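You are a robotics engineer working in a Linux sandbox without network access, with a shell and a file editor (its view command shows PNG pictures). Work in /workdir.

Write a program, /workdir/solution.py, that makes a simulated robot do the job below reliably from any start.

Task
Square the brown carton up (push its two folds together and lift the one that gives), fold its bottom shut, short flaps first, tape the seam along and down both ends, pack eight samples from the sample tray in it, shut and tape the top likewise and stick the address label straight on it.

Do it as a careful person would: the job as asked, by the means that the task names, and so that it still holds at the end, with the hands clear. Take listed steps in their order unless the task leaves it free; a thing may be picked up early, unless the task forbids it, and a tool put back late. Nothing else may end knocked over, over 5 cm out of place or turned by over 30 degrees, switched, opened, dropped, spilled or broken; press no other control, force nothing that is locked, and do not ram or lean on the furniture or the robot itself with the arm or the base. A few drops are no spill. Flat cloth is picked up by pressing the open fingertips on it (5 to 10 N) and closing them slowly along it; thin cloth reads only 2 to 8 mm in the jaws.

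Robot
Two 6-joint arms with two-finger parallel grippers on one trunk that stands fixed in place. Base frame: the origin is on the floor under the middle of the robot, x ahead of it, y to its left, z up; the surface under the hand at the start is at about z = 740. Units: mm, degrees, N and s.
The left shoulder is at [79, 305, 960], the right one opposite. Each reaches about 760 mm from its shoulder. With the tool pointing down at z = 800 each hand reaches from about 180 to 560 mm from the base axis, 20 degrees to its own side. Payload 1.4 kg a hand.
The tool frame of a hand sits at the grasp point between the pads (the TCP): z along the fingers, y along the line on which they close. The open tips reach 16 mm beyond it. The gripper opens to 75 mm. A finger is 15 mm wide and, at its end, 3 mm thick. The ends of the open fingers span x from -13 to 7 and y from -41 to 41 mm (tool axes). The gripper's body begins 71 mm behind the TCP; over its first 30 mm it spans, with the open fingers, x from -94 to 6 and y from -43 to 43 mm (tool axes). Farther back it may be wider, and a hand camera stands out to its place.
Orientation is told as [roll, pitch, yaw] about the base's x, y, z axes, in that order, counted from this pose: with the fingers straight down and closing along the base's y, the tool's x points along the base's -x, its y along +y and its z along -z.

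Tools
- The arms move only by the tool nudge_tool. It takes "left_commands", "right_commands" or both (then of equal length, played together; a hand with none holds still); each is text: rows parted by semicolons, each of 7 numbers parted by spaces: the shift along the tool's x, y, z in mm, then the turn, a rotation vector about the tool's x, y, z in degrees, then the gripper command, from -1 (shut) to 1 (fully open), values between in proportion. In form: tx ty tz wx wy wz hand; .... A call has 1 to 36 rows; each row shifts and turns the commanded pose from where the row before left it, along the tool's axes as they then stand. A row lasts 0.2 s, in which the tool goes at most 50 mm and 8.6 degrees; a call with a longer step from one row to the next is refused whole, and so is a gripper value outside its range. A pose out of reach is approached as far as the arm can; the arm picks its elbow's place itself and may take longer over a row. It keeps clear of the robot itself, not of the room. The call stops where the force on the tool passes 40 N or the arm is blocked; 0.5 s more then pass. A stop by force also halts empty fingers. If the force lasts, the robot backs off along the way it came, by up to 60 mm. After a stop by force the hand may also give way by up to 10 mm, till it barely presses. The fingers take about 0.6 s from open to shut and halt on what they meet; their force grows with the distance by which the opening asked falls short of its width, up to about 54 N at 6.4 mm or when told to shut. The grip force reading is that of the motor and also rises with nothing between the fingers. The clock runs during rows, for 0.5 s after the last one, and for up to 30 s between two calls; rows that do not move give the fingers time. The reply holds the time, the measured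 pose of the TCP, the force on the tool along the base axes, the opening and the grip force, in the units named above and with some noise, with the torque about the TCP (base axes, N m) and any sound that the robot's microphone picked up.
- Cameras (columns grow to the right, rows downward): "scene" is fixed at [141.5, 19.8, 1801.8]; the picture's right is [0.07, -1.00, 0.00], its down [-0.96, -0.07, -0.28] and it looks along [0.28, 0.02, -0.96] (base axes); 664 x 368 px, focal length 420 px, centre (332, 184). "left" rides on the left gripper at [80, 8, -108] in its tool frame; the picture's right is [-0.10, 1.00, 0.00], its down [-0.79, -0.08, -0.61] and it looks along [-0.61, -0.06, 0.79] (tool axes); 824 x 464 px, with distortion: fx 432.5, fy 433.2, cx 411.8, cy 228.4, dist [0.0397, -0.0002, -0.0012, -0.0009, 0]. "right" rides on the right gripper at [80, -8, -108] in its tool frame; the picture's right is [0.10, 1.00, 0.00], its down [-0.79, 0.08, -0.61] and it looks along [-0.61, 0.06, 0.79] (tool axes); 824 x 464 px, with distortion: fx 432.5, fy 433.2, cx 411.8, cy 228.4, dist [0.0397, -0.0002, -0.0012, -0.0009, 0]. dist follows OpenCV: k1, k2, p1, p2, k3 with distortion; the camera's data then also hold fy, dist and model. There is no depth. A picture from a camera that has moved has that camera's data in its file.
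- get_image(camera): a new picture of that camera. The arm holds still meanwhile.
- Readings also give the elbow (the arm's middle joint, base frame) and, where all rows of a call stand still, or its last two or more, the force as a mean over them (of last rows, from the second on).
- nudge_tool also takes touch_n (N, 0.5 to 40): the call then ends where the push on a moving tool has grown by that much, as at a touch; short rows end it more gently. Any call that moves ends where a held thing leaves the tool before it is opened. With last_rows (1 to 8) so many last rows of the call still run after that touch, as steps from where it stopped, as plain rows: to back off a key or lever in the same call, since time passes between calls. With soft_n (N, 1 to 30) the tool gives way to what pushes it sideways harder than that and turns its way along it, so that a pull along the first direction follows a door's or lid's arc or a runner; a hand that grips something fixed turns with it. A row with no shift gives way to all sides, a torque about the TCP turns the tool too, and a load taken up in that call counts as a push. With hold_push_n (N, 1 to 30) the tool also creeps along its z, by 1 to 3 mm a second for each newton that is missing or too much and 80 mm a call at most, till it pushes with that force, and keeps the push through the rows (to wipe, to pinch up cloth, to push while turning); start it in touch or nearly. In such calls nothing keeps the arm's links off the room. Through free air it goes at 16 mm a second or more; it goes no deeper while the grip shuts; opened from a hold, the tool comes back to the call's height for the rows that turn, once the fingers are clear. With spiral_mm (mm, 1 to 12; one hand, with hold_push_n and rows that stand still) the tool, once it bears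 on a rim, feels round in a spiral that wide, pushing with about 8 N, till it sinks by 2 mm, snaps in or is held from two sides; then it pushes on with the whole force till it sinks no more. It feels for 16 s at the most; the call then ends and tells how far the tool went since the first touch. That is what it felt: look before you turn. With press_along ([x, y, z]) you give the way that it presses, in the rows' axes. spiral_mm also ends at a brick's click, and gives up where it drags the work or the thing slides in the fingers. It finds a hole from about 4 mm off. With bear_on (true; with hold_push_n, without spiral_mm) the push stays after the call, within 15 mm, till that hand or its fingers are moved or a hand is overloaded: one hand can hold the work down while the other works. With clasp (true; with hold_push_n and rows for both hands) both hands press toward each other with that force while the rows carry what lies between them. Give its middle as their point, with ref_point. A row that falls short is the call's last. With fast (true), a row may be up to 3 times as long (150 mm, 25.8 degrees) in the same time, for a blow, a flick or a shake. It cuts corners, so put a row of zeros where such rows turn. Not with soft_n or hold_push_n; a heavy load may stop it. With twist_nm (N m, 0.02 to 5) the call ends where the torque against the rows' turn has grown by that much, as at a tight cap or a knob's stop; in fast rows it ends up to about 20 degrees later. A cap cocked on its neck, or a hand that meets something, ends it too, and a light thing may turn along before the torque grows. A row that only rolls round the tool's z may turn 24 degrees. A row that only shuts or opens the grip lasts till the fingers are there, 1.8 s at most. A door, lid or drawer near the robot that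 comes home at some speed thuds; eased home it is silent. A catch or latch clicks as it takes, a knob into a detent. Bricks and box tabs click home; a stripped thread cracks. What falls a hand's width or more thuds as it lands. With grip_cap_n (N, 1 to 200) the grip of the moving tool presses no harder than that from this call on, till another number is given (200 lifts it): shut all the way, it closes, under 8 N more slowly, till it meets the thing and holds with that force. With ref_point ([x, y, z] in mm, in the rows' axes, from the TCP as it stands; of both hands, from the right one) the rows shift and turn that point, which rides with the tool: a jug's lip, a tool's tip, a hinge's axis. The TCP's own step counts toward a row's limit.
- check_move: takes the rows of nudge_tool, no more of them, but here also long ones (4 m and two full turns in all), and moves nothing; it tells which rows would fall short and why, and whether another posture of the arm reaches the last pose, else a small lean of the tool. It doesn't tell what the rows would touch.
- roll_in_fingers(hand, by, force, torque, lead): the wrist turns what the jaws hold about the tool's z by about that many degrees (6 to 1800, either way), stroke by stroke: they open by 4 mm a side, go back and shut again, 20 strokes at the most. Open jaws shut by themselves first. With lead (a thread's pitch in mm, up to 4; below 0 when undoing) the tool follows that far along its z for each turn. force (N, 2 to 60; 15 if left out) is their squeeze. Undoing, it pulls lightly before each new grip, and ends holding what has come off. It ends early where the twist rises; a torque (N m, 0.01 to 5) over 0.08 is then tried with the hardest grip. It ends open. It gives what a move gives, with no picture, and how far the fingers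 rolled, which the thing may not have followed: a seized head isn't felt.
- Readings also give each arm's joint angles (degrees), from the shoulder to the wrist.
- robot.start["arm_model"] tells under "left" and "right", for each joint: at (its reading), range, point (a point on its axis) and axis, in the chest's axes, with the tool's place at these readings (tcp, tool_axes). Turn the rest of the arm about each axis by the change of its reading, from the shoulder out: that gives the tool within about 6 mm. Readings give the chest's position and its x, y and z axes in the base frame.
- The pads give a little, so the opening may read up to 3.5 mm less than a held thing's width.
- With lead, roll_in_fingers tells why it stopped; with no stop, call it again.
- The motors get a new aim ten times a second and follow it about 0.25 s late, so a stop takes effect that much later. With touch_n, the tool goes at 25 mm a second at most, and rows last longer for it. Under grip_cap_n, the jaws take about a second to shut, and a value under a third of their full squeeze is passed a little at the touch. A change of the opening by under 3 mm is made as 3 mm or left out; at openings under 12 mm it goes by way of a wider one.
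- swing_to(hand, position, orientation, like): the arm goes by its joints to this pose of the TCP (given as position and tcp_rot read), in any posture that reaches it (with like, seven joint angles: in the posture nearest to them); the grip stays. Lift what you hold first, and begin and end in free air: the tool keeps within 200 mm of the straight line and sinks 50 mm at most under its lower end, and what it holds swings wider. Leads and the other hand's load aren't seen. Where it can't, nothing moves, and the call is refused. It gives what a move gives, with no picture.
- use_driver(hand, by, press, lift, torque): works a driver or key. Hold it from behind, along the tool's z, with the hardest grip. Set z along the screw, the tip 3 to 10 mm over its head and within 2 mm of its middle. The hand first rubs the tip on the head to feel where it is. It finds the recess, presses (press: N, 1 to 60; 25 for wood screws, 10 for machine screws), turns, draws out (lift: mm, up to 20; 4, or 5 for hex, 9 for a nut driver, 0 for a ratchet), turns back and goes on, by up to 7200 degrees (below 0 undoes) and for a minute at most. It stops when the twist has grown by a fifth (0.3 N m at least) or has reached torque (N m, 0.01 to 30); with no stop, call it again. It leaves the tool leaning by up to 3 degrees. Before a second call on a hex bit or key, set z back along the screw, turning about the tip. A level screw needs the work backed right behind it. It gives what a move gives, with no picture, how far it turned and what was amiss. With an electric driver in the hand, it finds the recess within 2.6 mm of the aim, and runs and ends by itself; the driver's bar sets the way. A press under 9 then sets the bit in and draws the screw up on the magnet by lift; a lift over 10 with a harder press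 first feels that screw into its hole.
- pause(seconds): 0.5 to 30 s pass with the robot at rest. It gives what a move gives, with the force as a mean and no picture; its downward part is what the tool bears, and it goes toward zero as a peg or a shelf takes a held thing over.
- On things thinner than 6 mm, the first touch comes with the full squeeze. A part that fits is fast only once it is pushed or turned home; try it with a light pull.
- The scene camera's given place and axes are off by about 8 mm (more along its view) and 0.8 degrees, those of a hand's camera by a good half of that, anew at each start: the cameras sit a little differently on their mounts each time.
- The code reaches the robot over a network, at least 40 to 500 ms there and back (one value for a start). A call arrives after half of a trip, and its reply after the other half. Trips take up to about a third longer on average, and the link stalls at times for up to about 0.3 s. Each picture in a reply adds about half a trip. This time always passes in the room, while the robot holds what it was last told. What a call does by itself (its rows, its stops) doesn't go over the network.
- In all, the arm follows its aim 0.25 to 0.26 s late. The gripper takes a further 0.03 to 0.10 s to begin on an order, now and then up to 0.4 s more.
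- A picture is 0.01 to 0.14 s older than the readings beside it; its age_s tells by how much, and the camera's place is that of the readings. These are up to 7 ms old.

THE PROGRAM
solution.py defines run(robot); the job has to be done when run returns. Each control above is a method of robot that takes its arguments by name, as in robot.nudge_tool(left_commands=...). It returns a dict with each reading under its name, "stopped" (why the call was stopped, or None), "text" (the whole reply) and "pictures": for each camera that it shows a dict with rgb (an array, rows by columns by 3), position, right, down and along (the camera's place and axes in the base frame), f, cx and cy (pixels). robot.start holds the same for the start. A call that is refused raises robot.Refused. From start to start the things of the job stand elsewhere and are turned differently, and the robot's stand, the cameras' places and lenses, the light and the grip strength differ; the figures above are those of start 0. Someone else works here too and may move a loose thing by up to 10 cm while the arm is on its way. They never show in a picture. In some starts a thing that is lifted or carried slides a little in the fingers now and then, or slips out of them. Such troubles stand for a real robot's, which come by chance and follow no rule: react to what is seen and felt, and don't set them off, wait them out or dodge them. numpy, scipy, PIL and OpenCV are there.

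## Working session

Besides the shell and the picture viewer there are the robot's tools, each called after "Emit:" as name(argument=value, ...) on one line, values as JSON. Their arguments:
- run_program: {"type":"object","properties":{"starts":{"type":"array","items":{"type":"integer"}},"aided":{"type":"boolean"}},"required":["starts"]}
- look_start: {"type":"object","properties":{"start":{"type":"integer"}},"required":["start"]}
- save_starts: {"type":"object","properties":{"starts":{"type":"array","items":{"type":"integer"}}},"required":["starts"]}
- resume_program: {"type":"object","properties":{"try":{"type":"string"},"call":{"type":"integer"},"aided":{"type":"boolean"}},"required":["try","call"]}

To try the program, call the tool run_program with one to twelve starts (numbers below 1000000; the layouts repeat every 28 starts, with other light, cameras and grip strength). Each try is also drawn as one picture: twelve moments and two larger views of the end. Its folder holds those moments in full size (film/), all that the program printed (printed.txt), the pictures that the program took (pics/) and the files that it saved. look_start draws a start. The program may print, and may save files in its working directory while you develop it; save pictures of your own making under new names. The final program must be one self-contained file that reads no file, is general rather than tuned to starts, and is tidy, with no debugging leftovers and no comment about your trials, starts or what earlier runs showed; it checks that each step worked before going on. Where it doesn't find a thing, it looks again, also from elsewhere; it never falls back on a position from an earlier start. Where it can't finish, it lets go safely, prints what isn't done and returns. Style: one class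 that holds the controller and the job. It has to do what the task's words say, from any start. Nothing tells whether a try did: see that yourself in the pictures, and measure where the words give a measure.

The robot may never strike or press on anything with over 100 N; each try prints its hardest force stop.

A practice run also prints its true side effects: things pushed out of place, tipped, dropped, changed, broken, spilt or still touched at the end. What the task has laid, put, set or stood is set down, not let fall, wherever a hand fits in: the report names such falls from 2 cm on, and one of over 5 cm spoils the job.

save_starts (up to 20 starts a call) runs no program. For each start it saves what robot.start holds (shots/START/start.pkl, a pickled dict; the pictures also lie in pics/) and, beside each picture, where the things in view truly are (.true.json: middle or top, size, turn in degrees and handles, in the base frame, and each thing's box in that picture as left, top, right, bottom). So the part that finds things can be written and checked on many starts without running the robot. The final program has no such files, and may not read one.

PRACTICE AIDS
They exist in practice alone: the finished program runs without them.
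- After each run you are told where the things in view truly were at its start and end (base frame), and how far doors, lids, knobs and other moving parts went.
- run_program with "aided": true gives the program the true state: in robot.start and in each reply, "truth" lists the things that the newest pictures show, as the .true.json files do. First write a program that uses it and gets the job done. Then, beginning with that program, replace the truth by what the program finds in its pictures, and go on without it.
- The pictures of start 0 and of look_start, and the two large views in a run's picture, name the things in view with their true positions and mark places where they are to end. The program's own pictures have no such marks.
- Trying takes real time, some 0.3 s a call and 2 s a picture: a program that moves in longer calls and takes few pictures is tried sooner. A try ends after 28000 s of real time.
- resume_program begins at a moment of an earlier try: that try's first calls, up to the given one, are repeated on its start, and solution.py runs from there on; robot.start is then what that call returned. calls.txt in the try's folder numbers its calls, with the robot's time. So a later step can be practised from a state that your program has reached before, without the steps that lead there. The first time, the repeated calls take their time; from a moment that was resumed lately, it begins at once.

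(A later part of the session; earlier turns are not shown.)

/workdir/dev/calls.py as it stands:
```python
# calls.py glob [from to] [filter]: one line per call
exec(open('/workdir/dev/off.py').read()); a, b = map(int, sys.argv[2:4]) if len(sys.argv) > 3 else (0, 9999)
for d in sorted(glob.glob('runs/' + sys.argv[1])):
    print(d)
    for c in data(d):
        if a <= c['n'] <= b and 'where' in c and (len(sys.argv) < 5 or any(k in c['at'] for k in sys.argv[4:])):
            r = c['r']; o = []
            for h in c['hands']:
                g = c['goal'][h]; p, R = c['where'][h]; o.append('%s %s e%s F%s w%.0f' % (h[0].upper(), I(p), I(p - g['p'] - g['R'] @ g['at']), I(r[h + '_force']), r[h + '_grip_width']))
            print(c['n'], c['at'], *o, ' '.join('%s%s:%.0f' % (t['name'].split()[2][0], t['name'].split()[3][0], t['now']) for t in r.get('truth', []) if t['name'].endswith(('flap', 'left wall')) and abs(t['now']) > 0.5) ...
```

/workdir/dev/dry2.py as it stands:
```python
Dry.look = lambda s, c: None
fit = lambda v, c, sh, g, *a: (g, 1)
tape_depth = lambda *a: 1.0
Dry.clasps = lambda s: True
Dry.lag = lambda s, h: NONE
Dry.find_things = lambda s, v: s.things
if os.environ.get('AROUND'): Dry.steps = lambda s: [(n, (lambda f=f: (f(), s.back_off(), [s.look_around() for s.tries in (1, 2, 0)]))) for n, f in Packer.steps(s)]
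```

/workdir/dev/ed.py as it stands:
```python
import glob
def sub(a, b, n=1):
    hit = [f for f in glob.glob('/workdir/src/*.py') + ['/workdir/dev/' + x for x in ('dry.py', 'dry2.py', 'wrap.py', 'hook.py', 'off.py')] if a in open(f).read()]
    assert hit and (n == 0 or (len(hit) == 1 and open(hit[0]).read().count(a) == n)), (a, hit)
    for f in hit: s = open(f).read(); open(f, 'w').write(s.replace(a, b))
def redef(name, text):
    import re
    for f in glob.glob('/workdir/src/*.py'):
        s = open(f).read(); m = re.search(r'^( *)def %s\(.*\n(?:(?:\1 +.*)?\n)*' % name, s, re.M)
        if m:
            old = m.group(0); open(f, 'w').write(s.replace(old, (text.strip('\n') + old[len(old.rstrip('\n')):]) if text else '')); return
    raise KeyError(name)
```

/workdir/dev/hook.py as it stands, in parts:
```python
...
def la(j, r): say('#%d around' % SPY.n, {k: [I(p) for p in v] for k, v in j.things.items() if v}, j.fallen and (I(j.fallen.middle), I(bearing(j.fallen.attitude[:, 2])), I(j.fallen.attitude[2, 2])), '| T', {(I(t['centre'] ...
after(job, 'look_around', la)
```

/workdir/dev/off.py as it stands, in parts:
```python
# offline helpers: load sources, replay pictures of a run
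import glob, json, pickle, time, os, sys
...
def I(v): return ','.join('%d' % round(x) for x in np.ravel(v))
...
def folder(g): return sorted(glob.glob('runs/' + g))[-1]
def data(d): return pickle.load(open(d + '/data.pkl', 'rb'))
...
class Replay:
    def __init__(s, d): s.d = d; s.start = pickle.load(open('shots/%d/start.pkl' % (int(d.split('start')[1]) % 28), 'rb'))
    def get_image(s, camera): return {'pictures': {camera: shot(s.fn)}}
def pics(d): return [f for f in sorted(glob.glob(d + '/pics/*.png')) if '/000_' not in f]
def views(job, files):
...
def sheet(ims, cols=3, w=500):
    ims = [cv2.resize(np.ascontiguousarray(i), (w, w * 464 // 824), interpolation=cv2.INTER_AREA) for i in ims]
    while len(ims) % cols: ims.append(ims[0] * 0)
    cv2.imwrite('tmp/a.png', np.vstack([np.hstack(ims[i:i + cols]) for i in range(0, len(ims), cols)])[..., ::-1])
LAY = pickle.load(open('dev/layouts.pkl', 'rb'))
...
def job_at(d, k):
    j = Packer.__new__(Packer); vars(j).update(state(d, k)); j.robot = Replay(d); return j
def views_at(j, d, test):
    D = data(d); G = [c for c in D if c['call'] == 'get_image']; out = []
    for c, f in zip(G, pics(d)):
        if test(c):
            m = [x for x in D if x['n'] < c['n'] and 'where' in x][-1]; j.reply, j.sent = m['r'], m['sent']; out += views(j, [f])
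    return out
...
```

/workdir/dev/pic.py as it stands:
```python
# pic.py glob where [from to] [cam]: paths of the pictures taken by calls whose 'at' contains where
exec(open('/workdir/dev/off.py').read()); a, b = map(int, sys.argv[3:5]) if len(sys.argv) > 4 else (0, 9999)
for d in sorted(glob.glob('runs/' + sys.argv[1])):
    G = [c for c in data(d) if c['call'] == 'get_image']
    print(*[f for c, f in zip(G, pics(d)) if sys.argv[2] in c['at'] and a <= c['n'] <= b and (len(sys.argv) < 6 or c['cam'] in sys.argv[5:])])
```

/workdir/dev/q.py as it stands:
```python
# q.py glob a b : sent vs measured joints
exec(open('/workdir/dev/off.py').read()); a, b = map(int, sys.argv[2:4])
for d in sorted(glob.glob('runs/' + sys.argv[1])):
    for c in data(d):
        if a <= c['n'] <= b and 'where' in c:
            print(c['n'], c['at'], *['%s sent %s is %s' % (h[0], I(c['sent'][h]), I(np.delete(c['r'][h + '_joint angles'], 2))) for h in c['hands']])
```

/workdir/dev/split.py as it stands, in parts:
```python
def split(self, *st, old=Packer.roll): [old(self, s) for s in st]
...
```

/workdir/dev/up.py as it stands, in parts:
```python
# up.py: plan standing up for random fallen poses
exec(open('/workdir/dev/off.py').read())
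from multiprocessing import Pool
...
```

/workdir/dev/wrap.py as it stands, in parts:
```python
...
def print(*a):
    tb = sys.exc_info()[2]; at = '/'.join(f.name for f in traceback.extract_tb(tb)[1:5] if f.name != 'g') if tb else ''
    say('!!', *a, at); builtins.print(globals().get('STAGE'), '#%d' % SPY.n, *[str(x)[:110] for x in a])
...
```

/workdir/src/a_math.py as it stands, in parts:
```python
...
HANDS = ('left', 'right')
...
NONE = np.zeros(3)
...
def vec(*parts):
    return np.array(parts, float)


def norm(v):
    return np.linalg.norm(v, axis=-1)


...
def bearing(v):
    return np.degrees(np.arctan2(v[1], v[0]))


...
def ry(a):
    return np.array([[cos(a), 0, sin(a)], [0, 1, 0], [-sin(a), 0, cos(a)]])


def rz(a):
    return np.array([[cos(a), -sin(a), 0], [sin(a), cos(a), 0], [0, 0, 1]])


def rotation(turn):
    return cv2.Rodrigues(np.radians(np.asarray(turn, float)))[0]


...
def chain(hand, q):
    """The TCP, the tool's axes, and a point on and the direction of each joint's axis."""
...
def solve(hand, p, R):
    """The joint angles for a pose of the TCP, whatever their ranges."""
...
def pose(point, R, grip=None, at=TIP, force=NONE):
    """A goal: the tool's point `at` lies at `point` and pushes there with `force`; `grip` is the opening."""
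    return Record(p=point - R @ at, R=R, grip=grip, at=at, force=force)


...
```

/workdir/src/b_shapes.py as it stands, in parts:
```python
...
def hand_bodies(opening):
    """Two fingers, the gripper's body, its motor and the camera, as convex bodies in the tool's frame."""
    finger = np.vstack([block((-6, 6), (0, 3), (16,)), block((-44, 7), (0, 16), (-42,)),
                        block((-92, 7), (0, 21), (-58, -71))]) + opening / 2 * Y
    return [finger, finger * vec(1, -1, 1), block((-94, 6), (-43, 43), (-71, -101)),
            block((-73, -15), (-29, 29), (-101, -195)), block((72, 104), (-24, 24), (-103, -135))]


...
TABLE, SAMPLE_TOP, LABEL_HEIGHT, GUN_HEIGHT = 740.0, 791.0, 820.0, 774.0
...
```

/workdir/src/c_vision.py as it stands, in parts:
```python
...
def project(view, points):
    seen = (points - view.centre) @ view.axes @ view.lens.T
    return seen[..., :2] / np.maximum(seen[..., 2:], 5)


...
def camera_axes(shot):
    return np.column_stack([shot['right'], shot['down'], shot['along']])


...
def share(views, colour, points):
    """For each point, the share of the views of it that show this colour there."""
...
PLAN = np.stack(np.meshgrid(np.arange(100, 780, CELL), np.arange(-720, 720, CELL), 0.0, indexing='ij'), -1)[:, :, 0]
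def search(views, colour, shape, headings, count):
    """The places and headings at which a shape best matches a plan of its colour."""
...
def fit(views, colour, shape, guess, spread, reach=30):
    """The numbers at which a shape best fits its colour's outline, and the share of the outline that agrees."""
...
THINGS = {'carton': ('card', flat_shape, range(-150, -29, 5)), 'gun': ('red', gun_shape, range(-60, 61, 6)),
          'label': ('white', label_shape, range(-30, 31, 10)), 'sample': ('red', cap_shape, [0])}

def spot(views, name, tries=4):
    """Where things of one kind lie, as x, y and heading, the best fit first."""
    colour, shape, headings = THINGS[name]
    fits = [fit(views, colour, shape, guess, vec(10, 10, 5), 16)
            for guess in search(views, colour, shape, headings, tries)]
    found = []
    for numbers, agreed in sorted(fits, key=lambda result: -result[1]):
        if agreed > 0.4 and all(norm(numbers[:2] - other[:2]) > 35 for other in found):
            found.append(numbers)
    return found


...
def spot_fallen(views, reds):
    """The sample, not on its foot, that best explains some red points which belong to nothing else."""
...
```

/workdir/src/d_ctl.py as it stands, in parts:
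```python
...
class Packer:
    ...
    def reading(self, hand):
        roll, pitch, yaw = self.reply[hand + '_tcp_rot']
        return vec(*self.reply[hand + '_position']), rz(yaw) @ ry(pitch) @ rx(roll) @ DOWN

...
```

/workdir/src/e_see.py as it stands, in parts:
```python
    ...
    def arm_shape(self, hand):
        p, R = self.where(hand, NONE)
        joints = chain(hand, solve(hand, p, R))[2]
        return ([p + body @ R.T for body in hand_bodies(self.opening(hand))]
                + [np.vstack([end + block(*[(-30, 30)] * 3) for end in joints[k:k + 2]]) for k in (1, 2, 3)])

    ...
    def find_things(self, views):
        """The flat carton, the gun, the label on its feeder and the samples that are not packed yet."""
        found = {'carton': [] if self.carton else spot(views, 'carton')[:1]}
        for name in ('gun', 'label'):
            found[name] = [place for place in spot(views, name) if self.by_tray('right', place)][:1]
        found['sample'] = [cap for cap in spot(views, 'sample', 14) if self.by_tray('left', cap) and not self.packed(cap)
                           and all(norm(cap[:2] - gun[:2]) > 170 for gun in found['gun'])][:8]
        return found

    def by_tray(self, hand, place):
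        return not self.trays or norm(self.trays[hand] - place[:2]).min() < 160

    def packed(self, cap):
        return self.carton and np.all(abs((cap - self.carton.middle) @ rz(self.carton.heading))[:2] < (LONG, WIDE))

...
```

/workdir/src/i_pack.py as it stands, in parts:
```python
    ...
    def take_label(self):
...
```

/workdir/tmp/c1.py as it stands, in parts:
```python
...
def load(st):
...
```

```bash
cd /workdir; cat > tmp/s.py <<'E'
exec(open('/workdir/dev/off.py').read())
def rep(j, V):
    for name, n in (('sample', 14), ('gun', 3), ('label', 3)):
        colour, shape, hd = THINGS[name]
        print('   ', name, ' '.join('%s:%.2f' % (I(p[:2]), a) for p, a in sorted([fit(V, colour, shape, g, vec(10, 10, 5), 16) for g in search(V, colour, shape, hd, n)], key=lambda r: -r[1]) if a > .25))
d = folder('086_start37'); j = job_at(folder('085_start37'), 18); j.robot = Replay(d); ims = []
for a, b in ((370, 391), (391, 417), (442, 468), (470, 495)):
    V = views_at(j, d, lambda c: a < c['n'] <= b and c['at'].startswith('look_around')); print(a); rep(j, V)
sheet([v.rgb for v in V[::2] + V[1::2]], 4, 420)
level = PLAN + (SAMPLE_TOP - 15) * Z
f = spot_fallen(V, [p for p in level[share(V, 'red', level) > 0.3] if j.by_tray('left', p) and not j.packed(p)]); print(f.middle, bearing(f.attitude[:, 2]))
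for d in sorted(glob.glob('runs/085*')):
    j = job_at(d, 0); print(d); rep(j, views_at(j, d, lambda c: c['at'].startswith('survey')))
E
python tmp/s.py
```

```text
370
    sample 
    gun 420,-266:0.93 431,-230:0.50 447,-293:0.48
    label 419,-415:0.99 513,-514:0.49 268,-512:0.40
391
    sample 350,373:0.36 475,-247:0.26
    gun 421,-266:0.93 431,-230:0.50 447,-293:0.48
    label 419,-416:0.99 512,-513:0.47 268,-512:0.40
442
    sample 386,381:1.00 348,66:0.64 302,20:0.46 454,-52:0.31 354,-38:0.31 470,-241:0.29 353,21:0.27 411,-93:0.26
    gun 420,-266:0.97 430,-229:0.52 446,-292:0.51
    label 419,-415:0.62
470
    sample 348,66:0.64 304,20:0.46 454,-52:0.32 354,-38:0.32 433,376:0.30 453,-270:0.28 353,21:0.27 470,-241:0.27 410,-93:0.26
    gun 420,-266:0.96 431,-229:0.52 446,-292:0.51
    label 419,-415:0.62
[427. 377. 768.] 10.0
runs/085_start29
    sample 490,196:1.00 451,264:0.99 563,238:0.99 447,441:0.98 486,374:0.98 524,306:0.98 374,400:0.97 413,332:0.97 294,-378:0.38 376,-382:0.34
    gun 422,-372:0.95 448,-398:0.52 432,-336:0.48
    label 429,-518:0.98
runs/085_start30
    sample 476,358:1.00 320,355:1.00 400,272:0.99 478,273:0.99 554,359:0.99 556,275:0.99 398,356:0.99 321,271:0.93 351,-377:0.40 433,-377:0.38
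    gun 480,-367:0.95 506,-393:0.54 491,-330:0.46
    label 489,-514:0.99
runs/085_start32
    sample 487,373:1.00 375,396:1.00 438,442:0.99 311,351:0.99 248,305:0.99 424,328:0.98 360,283:0.98 297,237:0.91 334,-376:0.42 247,-371:0.41 287,-372:0.31
    gun 380,-365:0.95 406,-391:0.54 391,-328:0.52
    label 390,-512:0.94
runs/085_start33
    sample 463,497:1.00 466,383:1.00 407,434:1.00 404,549:1.00 290,537:0.99 349,486:0.99 521,446:0.99 346,601:0.98 247,-230:0.32 329,-232:0.28
    gun 376,-220:0.92 401,-246:0.59 386,-183:0.58
    label 385,-366:0.99
runs/085_start34
    sample 231,372:1.00 323,439:1.00 307,357:0.99 247,454:0.99 400,424:0.99 460,326:0.99 383,342:0.98 476,409:0.96 326,-333:0.36 245,-329:0.35
    gun 372,-321:0.95 398,-348:0.56 383,-285:0.48
    label 381,-468:0.96
runs/085_start37
    sample 367,473:1.00 510,410:1.00 477,333:0.99 582,379:0.99 439,441:0.99 548,302:0.99 405,364:0.99 333,396:0.96 366,-284:0.26
    gun 412,-268:0.93 437,-294:0.59 423,-231:0.56
    label 420,-414:0.92 364,680:0.27
runs/085_start44
    sample 420,413:0.98 486,506:0.97 408,496:0.97 497,423:0.96 640,526:0.95 563,516:0.93 651,443:0.89 574,433:0.84 472,-225:0.29 386,-224:0.26
    gun 517,-213:0.95 528,-176:0.53 543,-239:0.49
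    label 528,-359:0.95 204,-614:0.29
runs/085_start53
    sample 446,326:1.00 372,354:1.00 490,221:0.99 343,274:0.99 592,272:0.98 417,248:0.97 563,194:0.97 519,299:0.94 284,-376:0.37 369,-384:0.31 323,-377:0.26
    gun 414,-369:0.94 441,-395:0.52 424,-333:0.46
    label 423,-515:0.92
```

View /workdir/tmp/a.png

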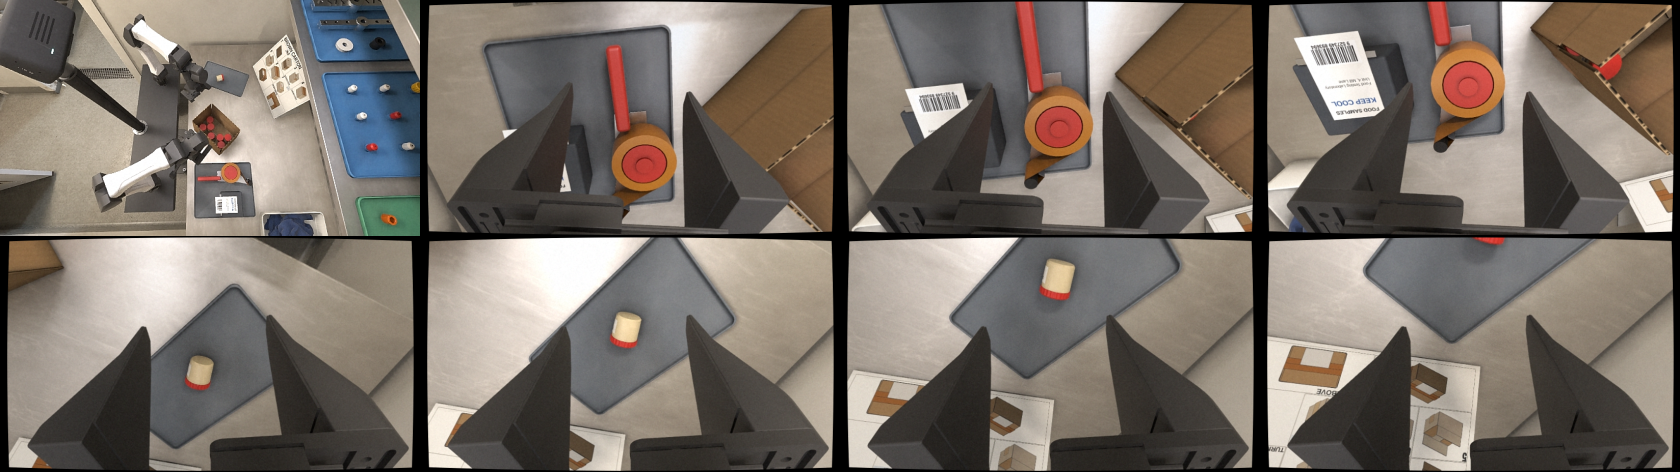

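```bash
cd /workdir && cat > tmp/e.py <<'E'
exec(open('/workdir/dev/ed.py').read())
sub("def spot(views, name, tries=4):", "def spot(views, name, tries=4, least=0.4):")
sub("if agreed > 0.4 and all(norm(numbers[:2] - other[:2]) > 35", "if agreed > least and all(norm(numbers[:2] - other[:2]) > 35")
sub("""        found['sample'] = [cap for cap in spot(views, 'sample', 14) if self.by_tray('left', cap) and not self.packed(cap)
""", """        caps = spot(views, 'sample', 14, 0.65 if self.trays else 0.4)
        found['sample'] = [cap for cap in caps if self.by_tray('left', cap) and not self.packed(cap)
""")
sub("if '/000_' not in f]", "][3:]")
E
python tmp/e.py; ls runs/086_start37/pics | head -9; ls runs/085_start37/pics | head -9; grep -A14 "== 25" runs/085_start33/log.txt | grep -v jars | cut -c1-330; python dev/calls.py 085_start33 440 560 | grep -e take_label | cut -c1-200; python dev/dry.py 25 25 $(seq 0 27)
```

```text
419_scene.json
419_scene.png
426_left.json
426_left.png
427_right.json
427_right.png
428_scene.json
428_scene.png
430_left.json
000_left.json
000_left.png
000_right.json
000_right.png
000_scene.json
000_scene.png
005_left.json
005_left.png
006_right.json
== 25 label #455 t1198
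!! Mishap: right hand out of reach, approached as far as the arm can label/take_label/move/play
#466 carton 418,-16,798 hd 19.5 cor 90.0 90,90,93,90 ok 0.82/3 | T ('391,58,797', 20.0) lt:90 ft:90 lw:91 bt:90 rt:90 fb:90 bb:90
!! Mishap: stopped in row 20 (right hand): the arm was blocked; the commanded pose is now the measured one label/take_label/travel/move
#488 carton 418,-16,798 hd 19.5 cor 90.0 89,90,95,90 ok 0.83/3 | T ('391,58,797', 20.0) lt:90 ft:90 bt:90 lw:91 rt:90 fb:90
#521 label fit 429,-49,20 -0.3,-1.1,-1.7 0.80
== done #521 t1328
!! done 
456 take_label:1188 R 318,-378,857 e-3,0,-3 F0,1,0 w30 rt:90 ft:90 bt:90 rb:90 lt:90 lw:91 
457 take_label:1189 R 318,-379,822 e-23,-13,2 F0,-1,1 w30 rt:90 ft:90 bt:90 rb:90 lt:90 lw:91  row 5 (row 5: the arm would meet the robot's body; short by 3.0 mm and 0.0 degrees)
479 take_label:1188 R 353,-393,880 e33,-14,20 F-1,0,0 w30 lw:91 lt:90 bt:90 bb:90 ft:90 rt:90 stopped in row 20 (right hand): the arm was blocked; the commanded pose is now t
501 take_label:1188 R 320,-381,858 e0,-2,-2 F0,1,1 w30 lw:91 lt:90 bt:90 ft:90 
502 take_label:1189 R 341,-368,818 e-1,-1,-2 F0,-3,-2 w30 lw:91 lt:90 bt:90 ft:90 
503 take_label:1190 R 344,-367,830 e2,0,10 F-1,-1,4 w0 lw:91 lt:90 bt:90 ft:90 
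504 take_label:1191 R 343,-367,921 e1,0,1 F0,-1,-2 w0 lt:90 bt:90 lw:91 ft:90 
Still running in the background as job /tmp/bash_jobs.1000/caecaac4bbeb (pid 15764).
```

```bash
cd /workdir && kill -- -$(cat /tmp/bash_jobs.1000/caecaac4bbeb/pid); cat > tmp/e.py <<'E'
exec(open('/workdir/dev/ed.py').read())
sub("][3:]", "if '/000_' not in f]")
sub("zip(G, pics(d))", "zip(G, pics(d)[-len(G):])")
E
python tmp/e.py; python dev/q.py 085_start33 455 458; python dev/q.py 085_start33 476 480; python dev/q.py 085_start33 498 504; cat > tmp/s.py <<'E'
exec(open('/workdir/dev/off.py').read())
for L in ((385, -364), (385, -414), (385, -514), (435, -364), (535, -364), (535, -514), (435, -564)):
  for turn in (38, 50, 60):
    out = []
    for off in (vec(-21, -12, 40), vec(-21, -12, 0), NONE, 100 * Z):
        g = pose(vec(*L, 820) - 43 * X + off, ry(23) @ rz(turn) @ np.column_stack([Y, Z, X]), 30)
        q = solve('right', g.p, g.R); P = g.p + np.vstack(hand_bodies(30)) @ g.R.T; J = chain('right', q)[2]
        out.append('%s d%.0f' % (I(q), np.hypot(np.maximum(P[:, 0] - 150, 0), np.maximum(P[:, 2] - 850, 0)).min()))
        if off[0] and not off[2]: out.append('w%s c%s' % (I(J[4]), I(J[3])))
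    print(L, turn, *out)
E
python tmp/s.py
```

```text
456 take_label:1188 r sent -55,30,130,36,19,-5 is -56,31,130,37,19,-6
457 take_label:1189 r sent -51,37,134,12,18,10 is -56,39,130,30,19,-7
458 back_off:674 l sent 25,51,42,79,75,-95 is 26,51,41,79,76,-95 r sent -56,39,130,30,19,-7 is -56,39,130,29,19,-6
476 look_around:776 l sent -30,49,42,74,89,-19 is -30,48,43,74,89,-19 r sent 2,48,42,74,85,-21 is 2,48,43,73,86,-20
479 take_label:1188 r sent -56,31,130,37,19,-6 is -48,29,118,48,27,-8
480 back_off:674 l sent -30,49,42,74,89,-19 is -30,48,43,74,89,-19 r sent -48,29,118,48,27,-8 is -48,29,118,48,27,-8
498 look_around:776 l sent -24,49,42,73,97,19 is -24,48,42,73,97,19 r sent 8,48,42,73,94,17 is 8,50,40,74,93,17
501 take_label:1188 r sent -55,31,129,38,19,-6 is -56,31,129,38,19,-6
502 take_label:1189 r sent -51,37,133,13,18,9 is -51,37,133,13,18,9
503 take_label:1190 r sent -51,37,133,13,18,9 is -51,37,133,14,15,8
504 take_label:1191 r sent -50,17,130,35,18,10 is -50,17,130,35,17,10
(385, -364) 38 -55,31,130,37,19,-3 d47 -55,39,130,28,19,-3 d16 w214,-523,866 c226,-541,936 -50,37,134,11,18,12 d24 -50,16,131,35,18,12 d110
(385, -364) 50 -53,45,112,69,21,-29 d52 -53,52,111,62,21,-29 d17 w244,-544,853 c276,-586,905 -49,50,112,53,18,-19 d26 -49,33,112,70,18,-19 d113
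(385, -364) 60 -50,55,99,88,25,-44 d52 -50,62,97,83,25,-44 d16 w272,-556,841 c314,-606,875 -46,62,96,80,21,-39 d33 -46,46,99,93,21,-39 d115
(385, -414) 38 -61,40,114,57,21,-17 d47 -61,47,114,50,21,-17 d16 w214,-573,866 c232,-606,929 -56,44,117,38,19,-6 d24 -56,28,115,57,19,-6 d110
(385, -414) 50 -58,53,97,83,25,-38 d52 -58,60,95,78,25,-38 d17 w244,-594,853 c276,-644,897 -54,58,97,72,22,-31 d26 -54,43,97,87,22,-31 d113
(385, -414) 60 -55,63,84,100,29,-49 d52 -55,69,81,96,29,-49 d16 w272,-606,841 c311,-662,870 -52,69,81,94,26,-46 d33 -52,54,84,105,26,-46 d115
(385, -514) 38 -68,58,79,86,25,-32 d47 -68,64,78,81,25,-32 d16 w214,-673,866 c233,-720,919 -64,62,82,74,23,-25 d24 -64,49,81,88,23,-25 d110
(385, -514) 50 -65,73,57,111,31,-46 d52 -65,79,54,108,31,-46 d17 w244,-694,853 c271,-752,889 -62,77,56,104,28,-43 d26 -62,64,59,115,28,-43 d113
(385, -514) 60 -62,88,31,132,36,-54 d52 -62,101,14,136,36,-54 d16 w272,-706,841 c304,-767,865 -59,97,21,131,33,-52 d33 -59,79,36,135,33,-52 d115
(435, -364) 38 -48,30,130,14,18,21 d73 -48,39,130,5,18,21 d47 w264,-523,866 c258,-517,939 -43,38,132,-10,19,35 d67 -43,18,130,13,19,35 d136
(435, -364) 50 -46,45,107,57,17,-13 d75 -46,52,106,51,17,-13 d52 w294,-544,853 c320,-570,917 -42,50,109,38,15,0 d72 -42,34,108,55,15,0 d136
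(435, -364) 60 -44,58,89,87,20,-36 d79 -44,65,87,83,20,-36 d61 w322,-556,841 c365,-598,884 -41,64,87,77,17,-29 d81 -41,49,89,90,17,-29 d138
(535, -364) 38 -36,38,119,-13,22,52 d155 -36,46,118,-20,22,52 d144 w364,-523,866 c329,-497,926 -33,47,117,-26,24,59 d165 -33,30,116,-7,24,59 d203
(535, -364) 50 -36,49,97,28,15,24 d159 -36,55,96,23,15,24 d150 w394,-544,853 c388,-539,926 -33,55,98,11,15,36 d171 -33,40,96,26,15,36 d206
(535, -364) 60 -35,67,66,80,13,-13 d168 -35,72,64,76,13,-13 d160 w422,-556,841 c455,-579,903 -32,71,66,65,12,-2 d181 -32,58,66,77,12,-2 d213
(535, -514) 38 -51,63,65,56,18,11 d155 -51,68,65,51,18,11 d144 w364,-673,866 c367,-677,939 -48,66,68,41,18,20 d165 -48,55,65,55,18,20 d203
(535, -514) 50 -50,91,14,114,19,-22 d159 -50,95,14,110,19,-22 d150 w376,-672,855 c405,-707,913 -47,95,14,104,17,-15 d171 -47,84,14,114,17,-15 d206
(535, -514) 60 -48,94,14,132,23,-42 d168 -48,98,14,128,23,-42 d160 w371,-649,851 c414,-696,888 -46,98,14,126,21,-38 d181 -46,88,14,135,21,-38 d213
(435, -564) 38 -64,73,47,98,23,-26 d73 -64,79,46,94,23,-26 d47 w264,-723,866 c283,-764,924 -61,75,51,85,21,-19 d67 -61,65,49,98,21,-19 d136
(435, -564) 50 -62,93,14,131,28,-43 d75 -62,97,14,127,28,-43 d52 w279,-715,857 c308,-771,896 -59,97,14,124,26,-40 d72 -59,86,14,135,26,-40 d136
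(435, -564) 60 -60,95,14,140,34,-53 d79 -60,99,14,136,34,-53 d61 w289,-699,851 c324,-759,877 -57,99,14,135,31,-51 d81 -57,89,14,145,31,-51 d138
```

```bash
cd /workdir && cat > tmp/s.py <<'E'
exec(open('/workdir/dev/off.py').read())
d = folder('085_start33'); D = data(d)
for c in D:
    if c['n'] in (457, 479): print(c['r']['text'][:1300].split('truth')[0])
j = job_at(d, 24); c = [x for x in D if x['n'] == 476][0]; j.sent = dict(c['sent']); j.goal = {h: Record(**g) for h, g in c['goal'].items()}; j.reply = c['r']
class R:
    def nudge_tool(s, right_commands):
        p, M = chain('right', c['sent']['right'])[:2]
        for k, r in enumerate(right_commands.split(';')):
            v = np.array(r.split(), float); p, M = p + M @ v[:3], M @ rotation(v[3:6]); print(k + 1, I(p), I(solve('right', p, M)), '%.0f %.1f' % (norm(v[:3]), norm(v[3:6])))
        sys.exit()
j.robot = R(); j.take_label()
E
python tmp/s.py; grep -l "blocked" runs/08[3-5]*/log.txt | xargs grep -h blocked | cut -c1-200
```

```text
time: 1205.2
left_position: [521.3, 77.9, 931.6]
left_tcp_rot: [9.7, -13.6, -122.9]
left_force: [0.2, -0.3, 0.5]
left_torque: [0.01, 0.01, 0.01]
left_grip_width: 74.5
left_grip_force: 0.0
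left_joint angles: [25.8, 51.2, 0.0, 41.2, 79.3, 75.5, -94.9]
left_elbow: [263.0, 202.0, 1124.9]
right_position: [306.1, -387.2, 824.8]
right_tcp_rot: [71.3, 12.2, -53.8]
right_force: [-0.3, -0.9, 1.4]
right_torque: [-0.03, 0.04, 0.01]
right_grip_width: 30.5
right_grip_force: 0.1
right_joint angles: [-56.0, 38.8, 0.0, 129.5, 30.1, 19.3, -6.6]
right_elbow: [164.2, -453.8, 1165.9]
right hand out of reach, approached as far as the arm can: row 5 (row 5: the arm would meet the robot's body; short by 3.0 mm and 0.0 degrees)
right joints allow a turn about the tool's z of: [110.0, 0.0]
chest position: [-0.1, -0.2, 959.9]
chest axes: [[1.0, 0.0, 0.0], [0.0, 1.0, 0.0], [0.0, 0.0, 1.0]]
time: 1239.3
left_position: [477.9, 548.9, 950.7]
left_tcp_rot: [4.2, -15.0, 9.8]
left_force: [0.0, -0.2, -0.1]
left_torque: [0.02, -0.02, 0.0]
left_grip_width: 74.5
left_grip_force: 0.0
left_joint angles: [-29.5, 48.1, 0.0, 42.6, 73.8, 88.9, -19.0]
left_elbow: [248.1, 406.9, 1136.1]
right_position: [336.8, -391.1, 880.5]
right_tcp_rot: [63.5, 7.0, -44.5]
right_force: [-0.8, -0.1, 0.2]
right_torque: [0.03, 0.04, -0.01]
right_grip_width: 30.5
right_grip_force: 0.0
right_joint angles: [-48.1, 28.7, 0.0, 117.6, 47.7, 27.2, -7.9]
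right_elbow: [158.0, -408.9, 1190.8]
right joints allow a turn about the tool's z of: [130.0, -110.0]
the right forearm leant on something, up to 28 N
chest position: [-0.1, -0.2, 959.9]
chest axes: [[1.0, 0.0, 0.0], [0.0, 1.0, 0.0], [0.0, 0.0, 1.0]]
stops so far: 1
stopped in row 20 (right hand): the arm was blocked; the commanded pose is now the measured one
1 550,-283,952 2,48,42,74,85,-21 0 0.0
2 543,-298,939 -1,47,47,72,82,-20 21 5.0
3 534,-312,926 -4,46,51,70,78,-19 21 5.1
4 525,-326,914 -7,45,56,68,75,-18 20 5.1
5 514,-338,903 -10,44,61,66,71,-17 20 5.2
6 502,-349,893 -13,44,65,64,68,-17 19 5.3
7 489,-359,884 -16,43,70,62,64,-16 19 5.3
8 476,-368,877 -19,42,74,60,61,-15 18 5.4
9 462,-376,877 -22,40,78,59,57,-14 16 5.5
10 448,-382,878 -25,39,82,59,54,-13 16 5.5
11 433,-387,878 -28,37,86,58,50,-12 15 5.6
12 418,-391,878 -31,36,91,56,47,-12 15 5.6
13 403,-393,877 -34,34,96,55,43,-11 15 5.7
14 389,-395,877 -37,33,100,53,40,-10 15 5.7
15 374,-396,877 -40,32,105,51,36,-9 14 5.8
16 361,-395,878 -43,30,110,49,33,-8 14 5.8
17 347,-394,880 -46,29,115,47,29,-7 14 5.9
18 334,-392,883 -49,28,120,46,26,-6 14 5.9
19 321,-389,888 -52,26,124,44,22,-6 14 5.9
20 310,-386,893 -55,25,129,42,19,-5 13 6.0
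21 309,-386,864 -55,30,130,36,19,-5 28 0.0
!! Mishap: stopped in row 8 (left hand): the arm was blocked (hand on something outside); the commanded pose is now the measured one tip_over/both/move/play
!! Mishap: stopped in row 20 (right hand): the arm was blocked; the commanded pose is now the measured one label/take_label/travel/move
```

```bash
cd /workdir && cat > tmp/s.py <<'E'
exec(open('/workdir/dev/off.py').read())
import re
for d in sorted(glob.glob('runs/08[3-6]*')):
    for c in data(d):
        for l in c['r']['text'].splitlines():
            if 'leant' in l or 'touch' in l and 'truth' not in l[:20]: print(d[5:], c['n'], c['at'], l[:100], {h[0]: I(np.delete(c['r'][h + '_joint angles'], 2)) for h in HANDS if h in l})
E
python tmp/s.py; python dev/pic.py 085_start33 view_carton 480 490 scene
```

```text
083_start47 116 lead:996 the left forearm leant on something, up to 5 N {'l': '25,42,76,54,44,98'}
083_start47 428 lead:996 the left forearm leant on something, up to 6 N {'l': '25,48,84,40,44,98'}
085_start33 479 take_label:1188 the right forearm leant on something, up to 28 N {'r': '-48,29,118,48,27,-8'}
085_start44 116 lead:1008 the left forearm leant on something, up to 8 N {'l': '26,40,80,52,45,96'}
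085_start44 382 lead:1008 the left forearm leant on something, up to 5 N {'l': '26,46,86,39,45,96'}
runs/085_start33/pics/521_scene.png
```

```bash
cd /workdir && cat > tmp/s.py <<'E'
exec(open('/workdir/dev/off.py').read())
d = folder('085_start33'); D = data(d); j = job_at(d, 24)
V = views_at(j, d, lambda c: c['n'] in (488, 478, 500, 497))
c = [x for x in D if x['n'] == 479][0]; j.reply = c['r']; j.sent = {h: solve(h, *j.reading(h)) for h in HANDS}
B = j.arm_shape('right'); print([(I(b.min(0)), I(b.max(0))) for b in B])
v = [v for v in V if v.camera == 'scene'][0]; im = cv2.resize(v.rgb, None, fx=4, fy=4, interpolation=cv2.INTER_CUBIC)
for b in B: cv2.polylines(im, [cv2.convexHull(np.int32(project(v, b) * 4))], True, (0, 255, 0), 1)
cv2.imwrite('tmp/a.png', im[700:, 600:2300, ::-1])
print([(t['name'], t['centre'], t.get('size')) for c in D if c['n'] == 488 for t in c['r']['truth'] if t['centre'][1] < -200])
E
python tmp/s.py
```

```text
[('296,-503,886', '381,-374,945'), ('275,-514,857', '360,-382,900'), ('255,-537,860', '378,-427,965'), ('220,-583,889', '340,-466,991'), ('175,-439,916', '236,-384,978'), ('43,-441,930', '188,-285,1221'), ('128,-580,990', '311,-381,1221'), ('239,-580,918', '311,-506,1050')]
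[('address label', [385.0, -364.0, 820.0], [76.0, 114.0, 0.0]), ('red tape gun', [379.0, -217.0, 774.0], [307.0, 125.0, 58.0]), ('tape gun tray', [380.0, -291.0, 746.0], [290.0, 340.0, 12.0]), ('label feeder', [411.0, -364.0, 782.0], [120.0, 118.0, 75.0])]
```

View /workdir/tmp/a.png

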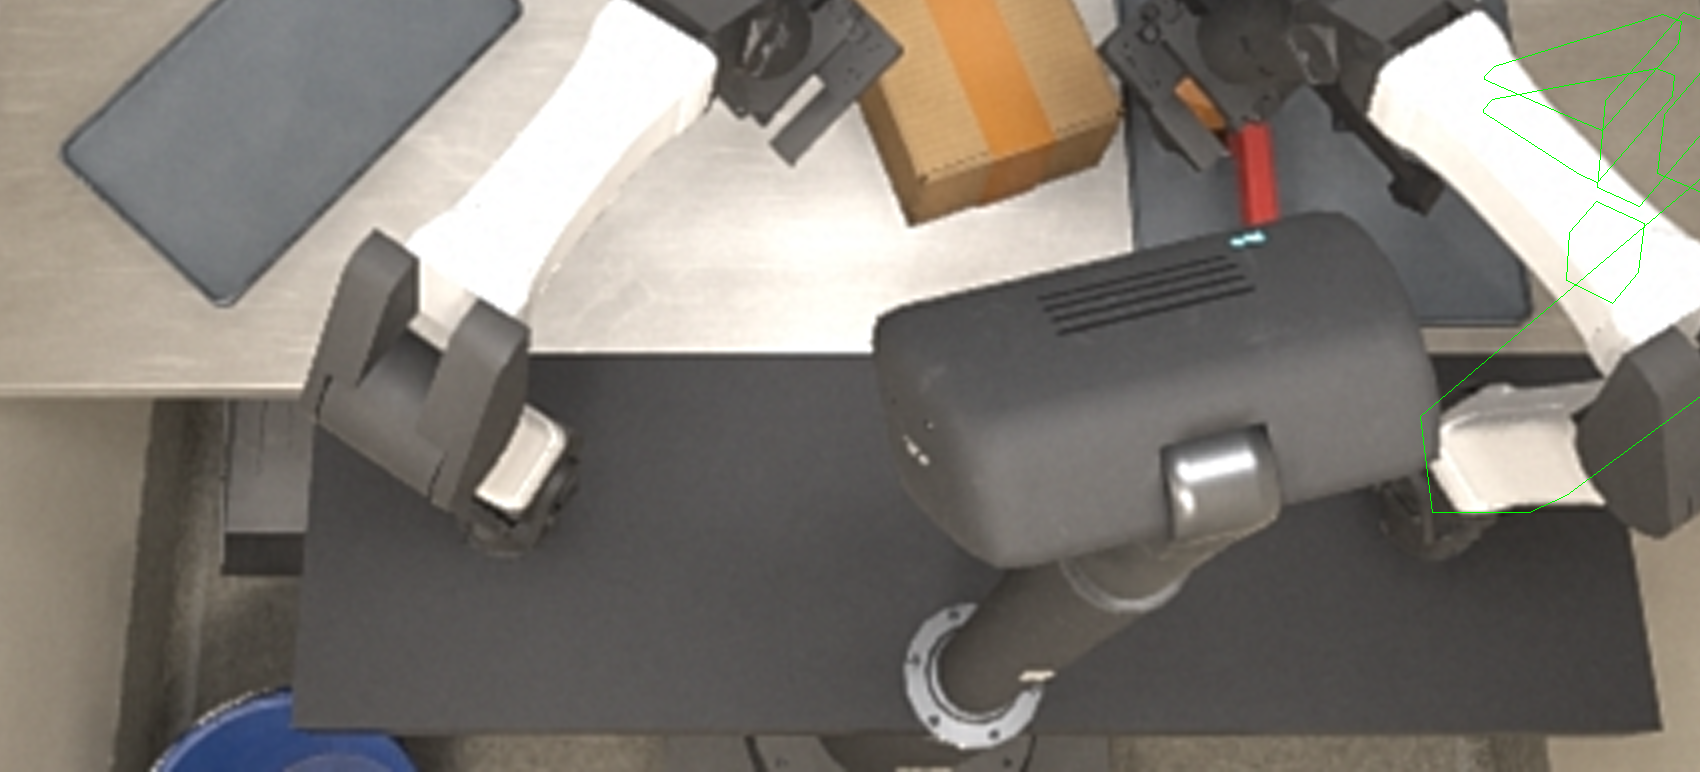

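```bash
cd /workdir && cat > tmp/s.py <<'E'
exec(open('/workdir/dev/off.py').read())
d = folder('085_start33'); D = data(d); j = job_at(d, 24)
V = views_at(j, d, lambda c: c['n'] in (488, 478, 475, 500, 497) or c['n'] < 60 and c['cam'] == 'right')
P = vec(450, -600, 820); V = sorted(V, key=lambda v: (v.camera != 'scene', norm(project(v, P) - (412, 100))))[:4]
ims = []
for v in V:
    im = v.rgb.copy()
    for x in range(200, 701, 100):
        for y in (-500, -600): cv2.putText(im, '.%d,%d' % (x / 100, y / 100), np.int32(project(v, vec(x, y, 740))), 0, .4, (0, 255, 0))
    ims.append(im)
sheet(ims, 2, 760)
E
python tmp/s.py
```

```text
(no output)
```

View /workdir/tmp/a.png

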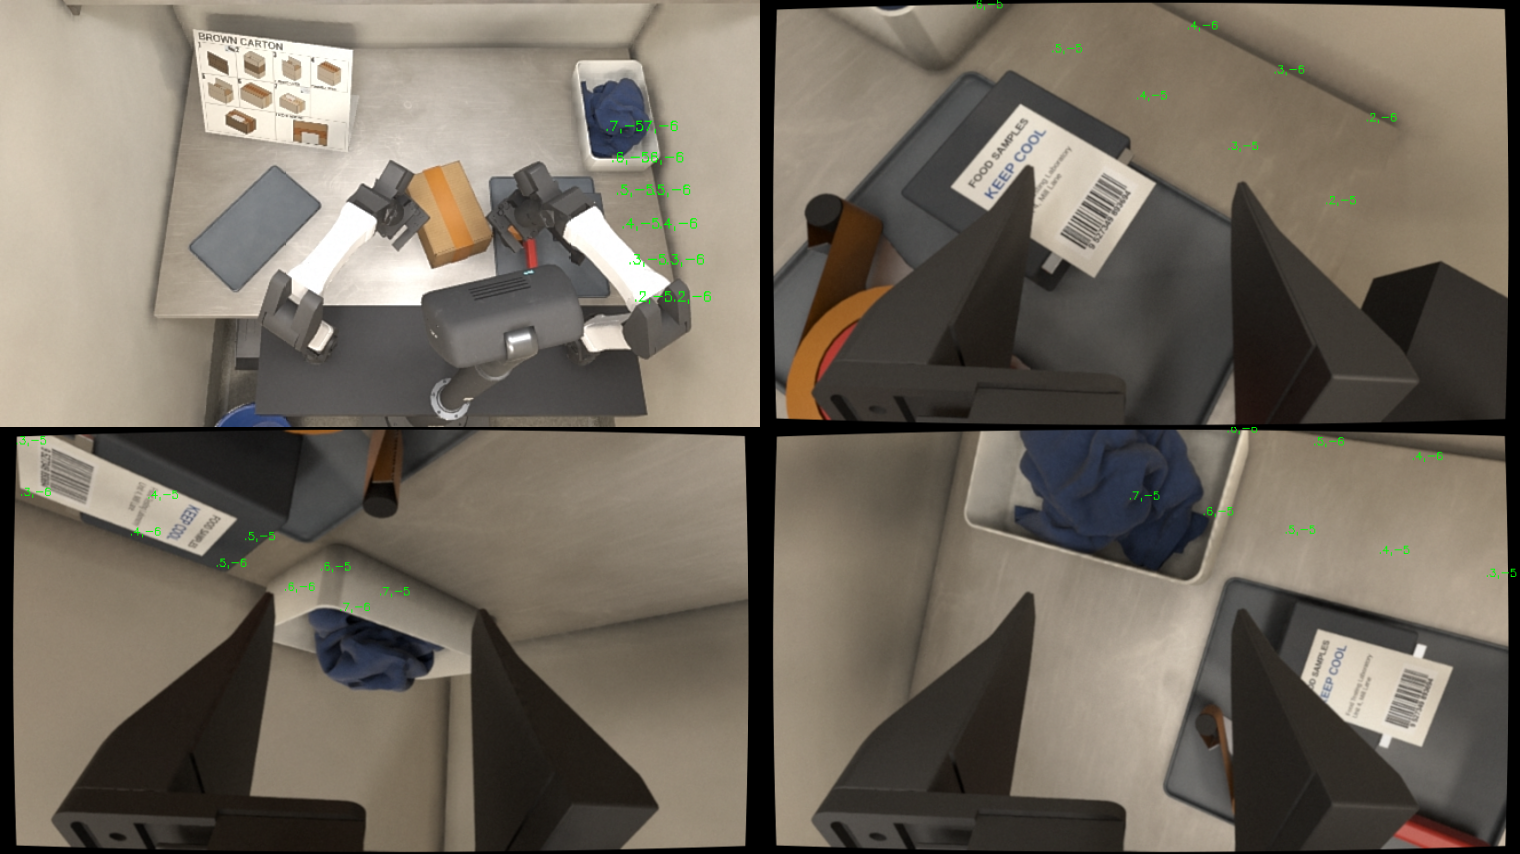

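```bash
cd /workdir; cat > tmp/s.py <<'E'
exec(open('/workdir/dev/off.py').read())
ims = []
for st in range(28):
    s = pickle.load(open('shots/%d/start.pkl' % st, 'rb'))['pictures']['scene']; L = vec(*LAY[st]['address label']['centre'])
    v = Record(centre=vec(*s['position']), axes=camera_axes(s), lens=np.array([[s['f'], 0, s['cx']], [0, s['f'], s['cy']], [0, 0, 1]]))
    G = np.stack(np.meshgrid(L[0] + np.arange(250, -330, -2.5), L[1] + np.arange(100, -420, -2.5), 740., indexing='ij'), -1)[:, :, 0]
    im = cv2.remap(np.uint8(s['rgb']), np.float32(project(v, G)), None, cv2.INTER_LINEAR)
    for y in (-200, -250, -300): im[::6, int((100 - y) / 2.5)] = (0, 255, 0)
    cv2.putText(im, '%d %s' % (st, I(L[:2])), (3, 14), 0, .5, (255, 255, 0)); ims.append(im)
cv2.imwrite('tmp/a.png', np.vstack([np.hstack(ims[i:i + 7]) for i in range(0, 28, 7)])[..., ::-1])
E
python tmp/s.py
```

```text
(no output)
```

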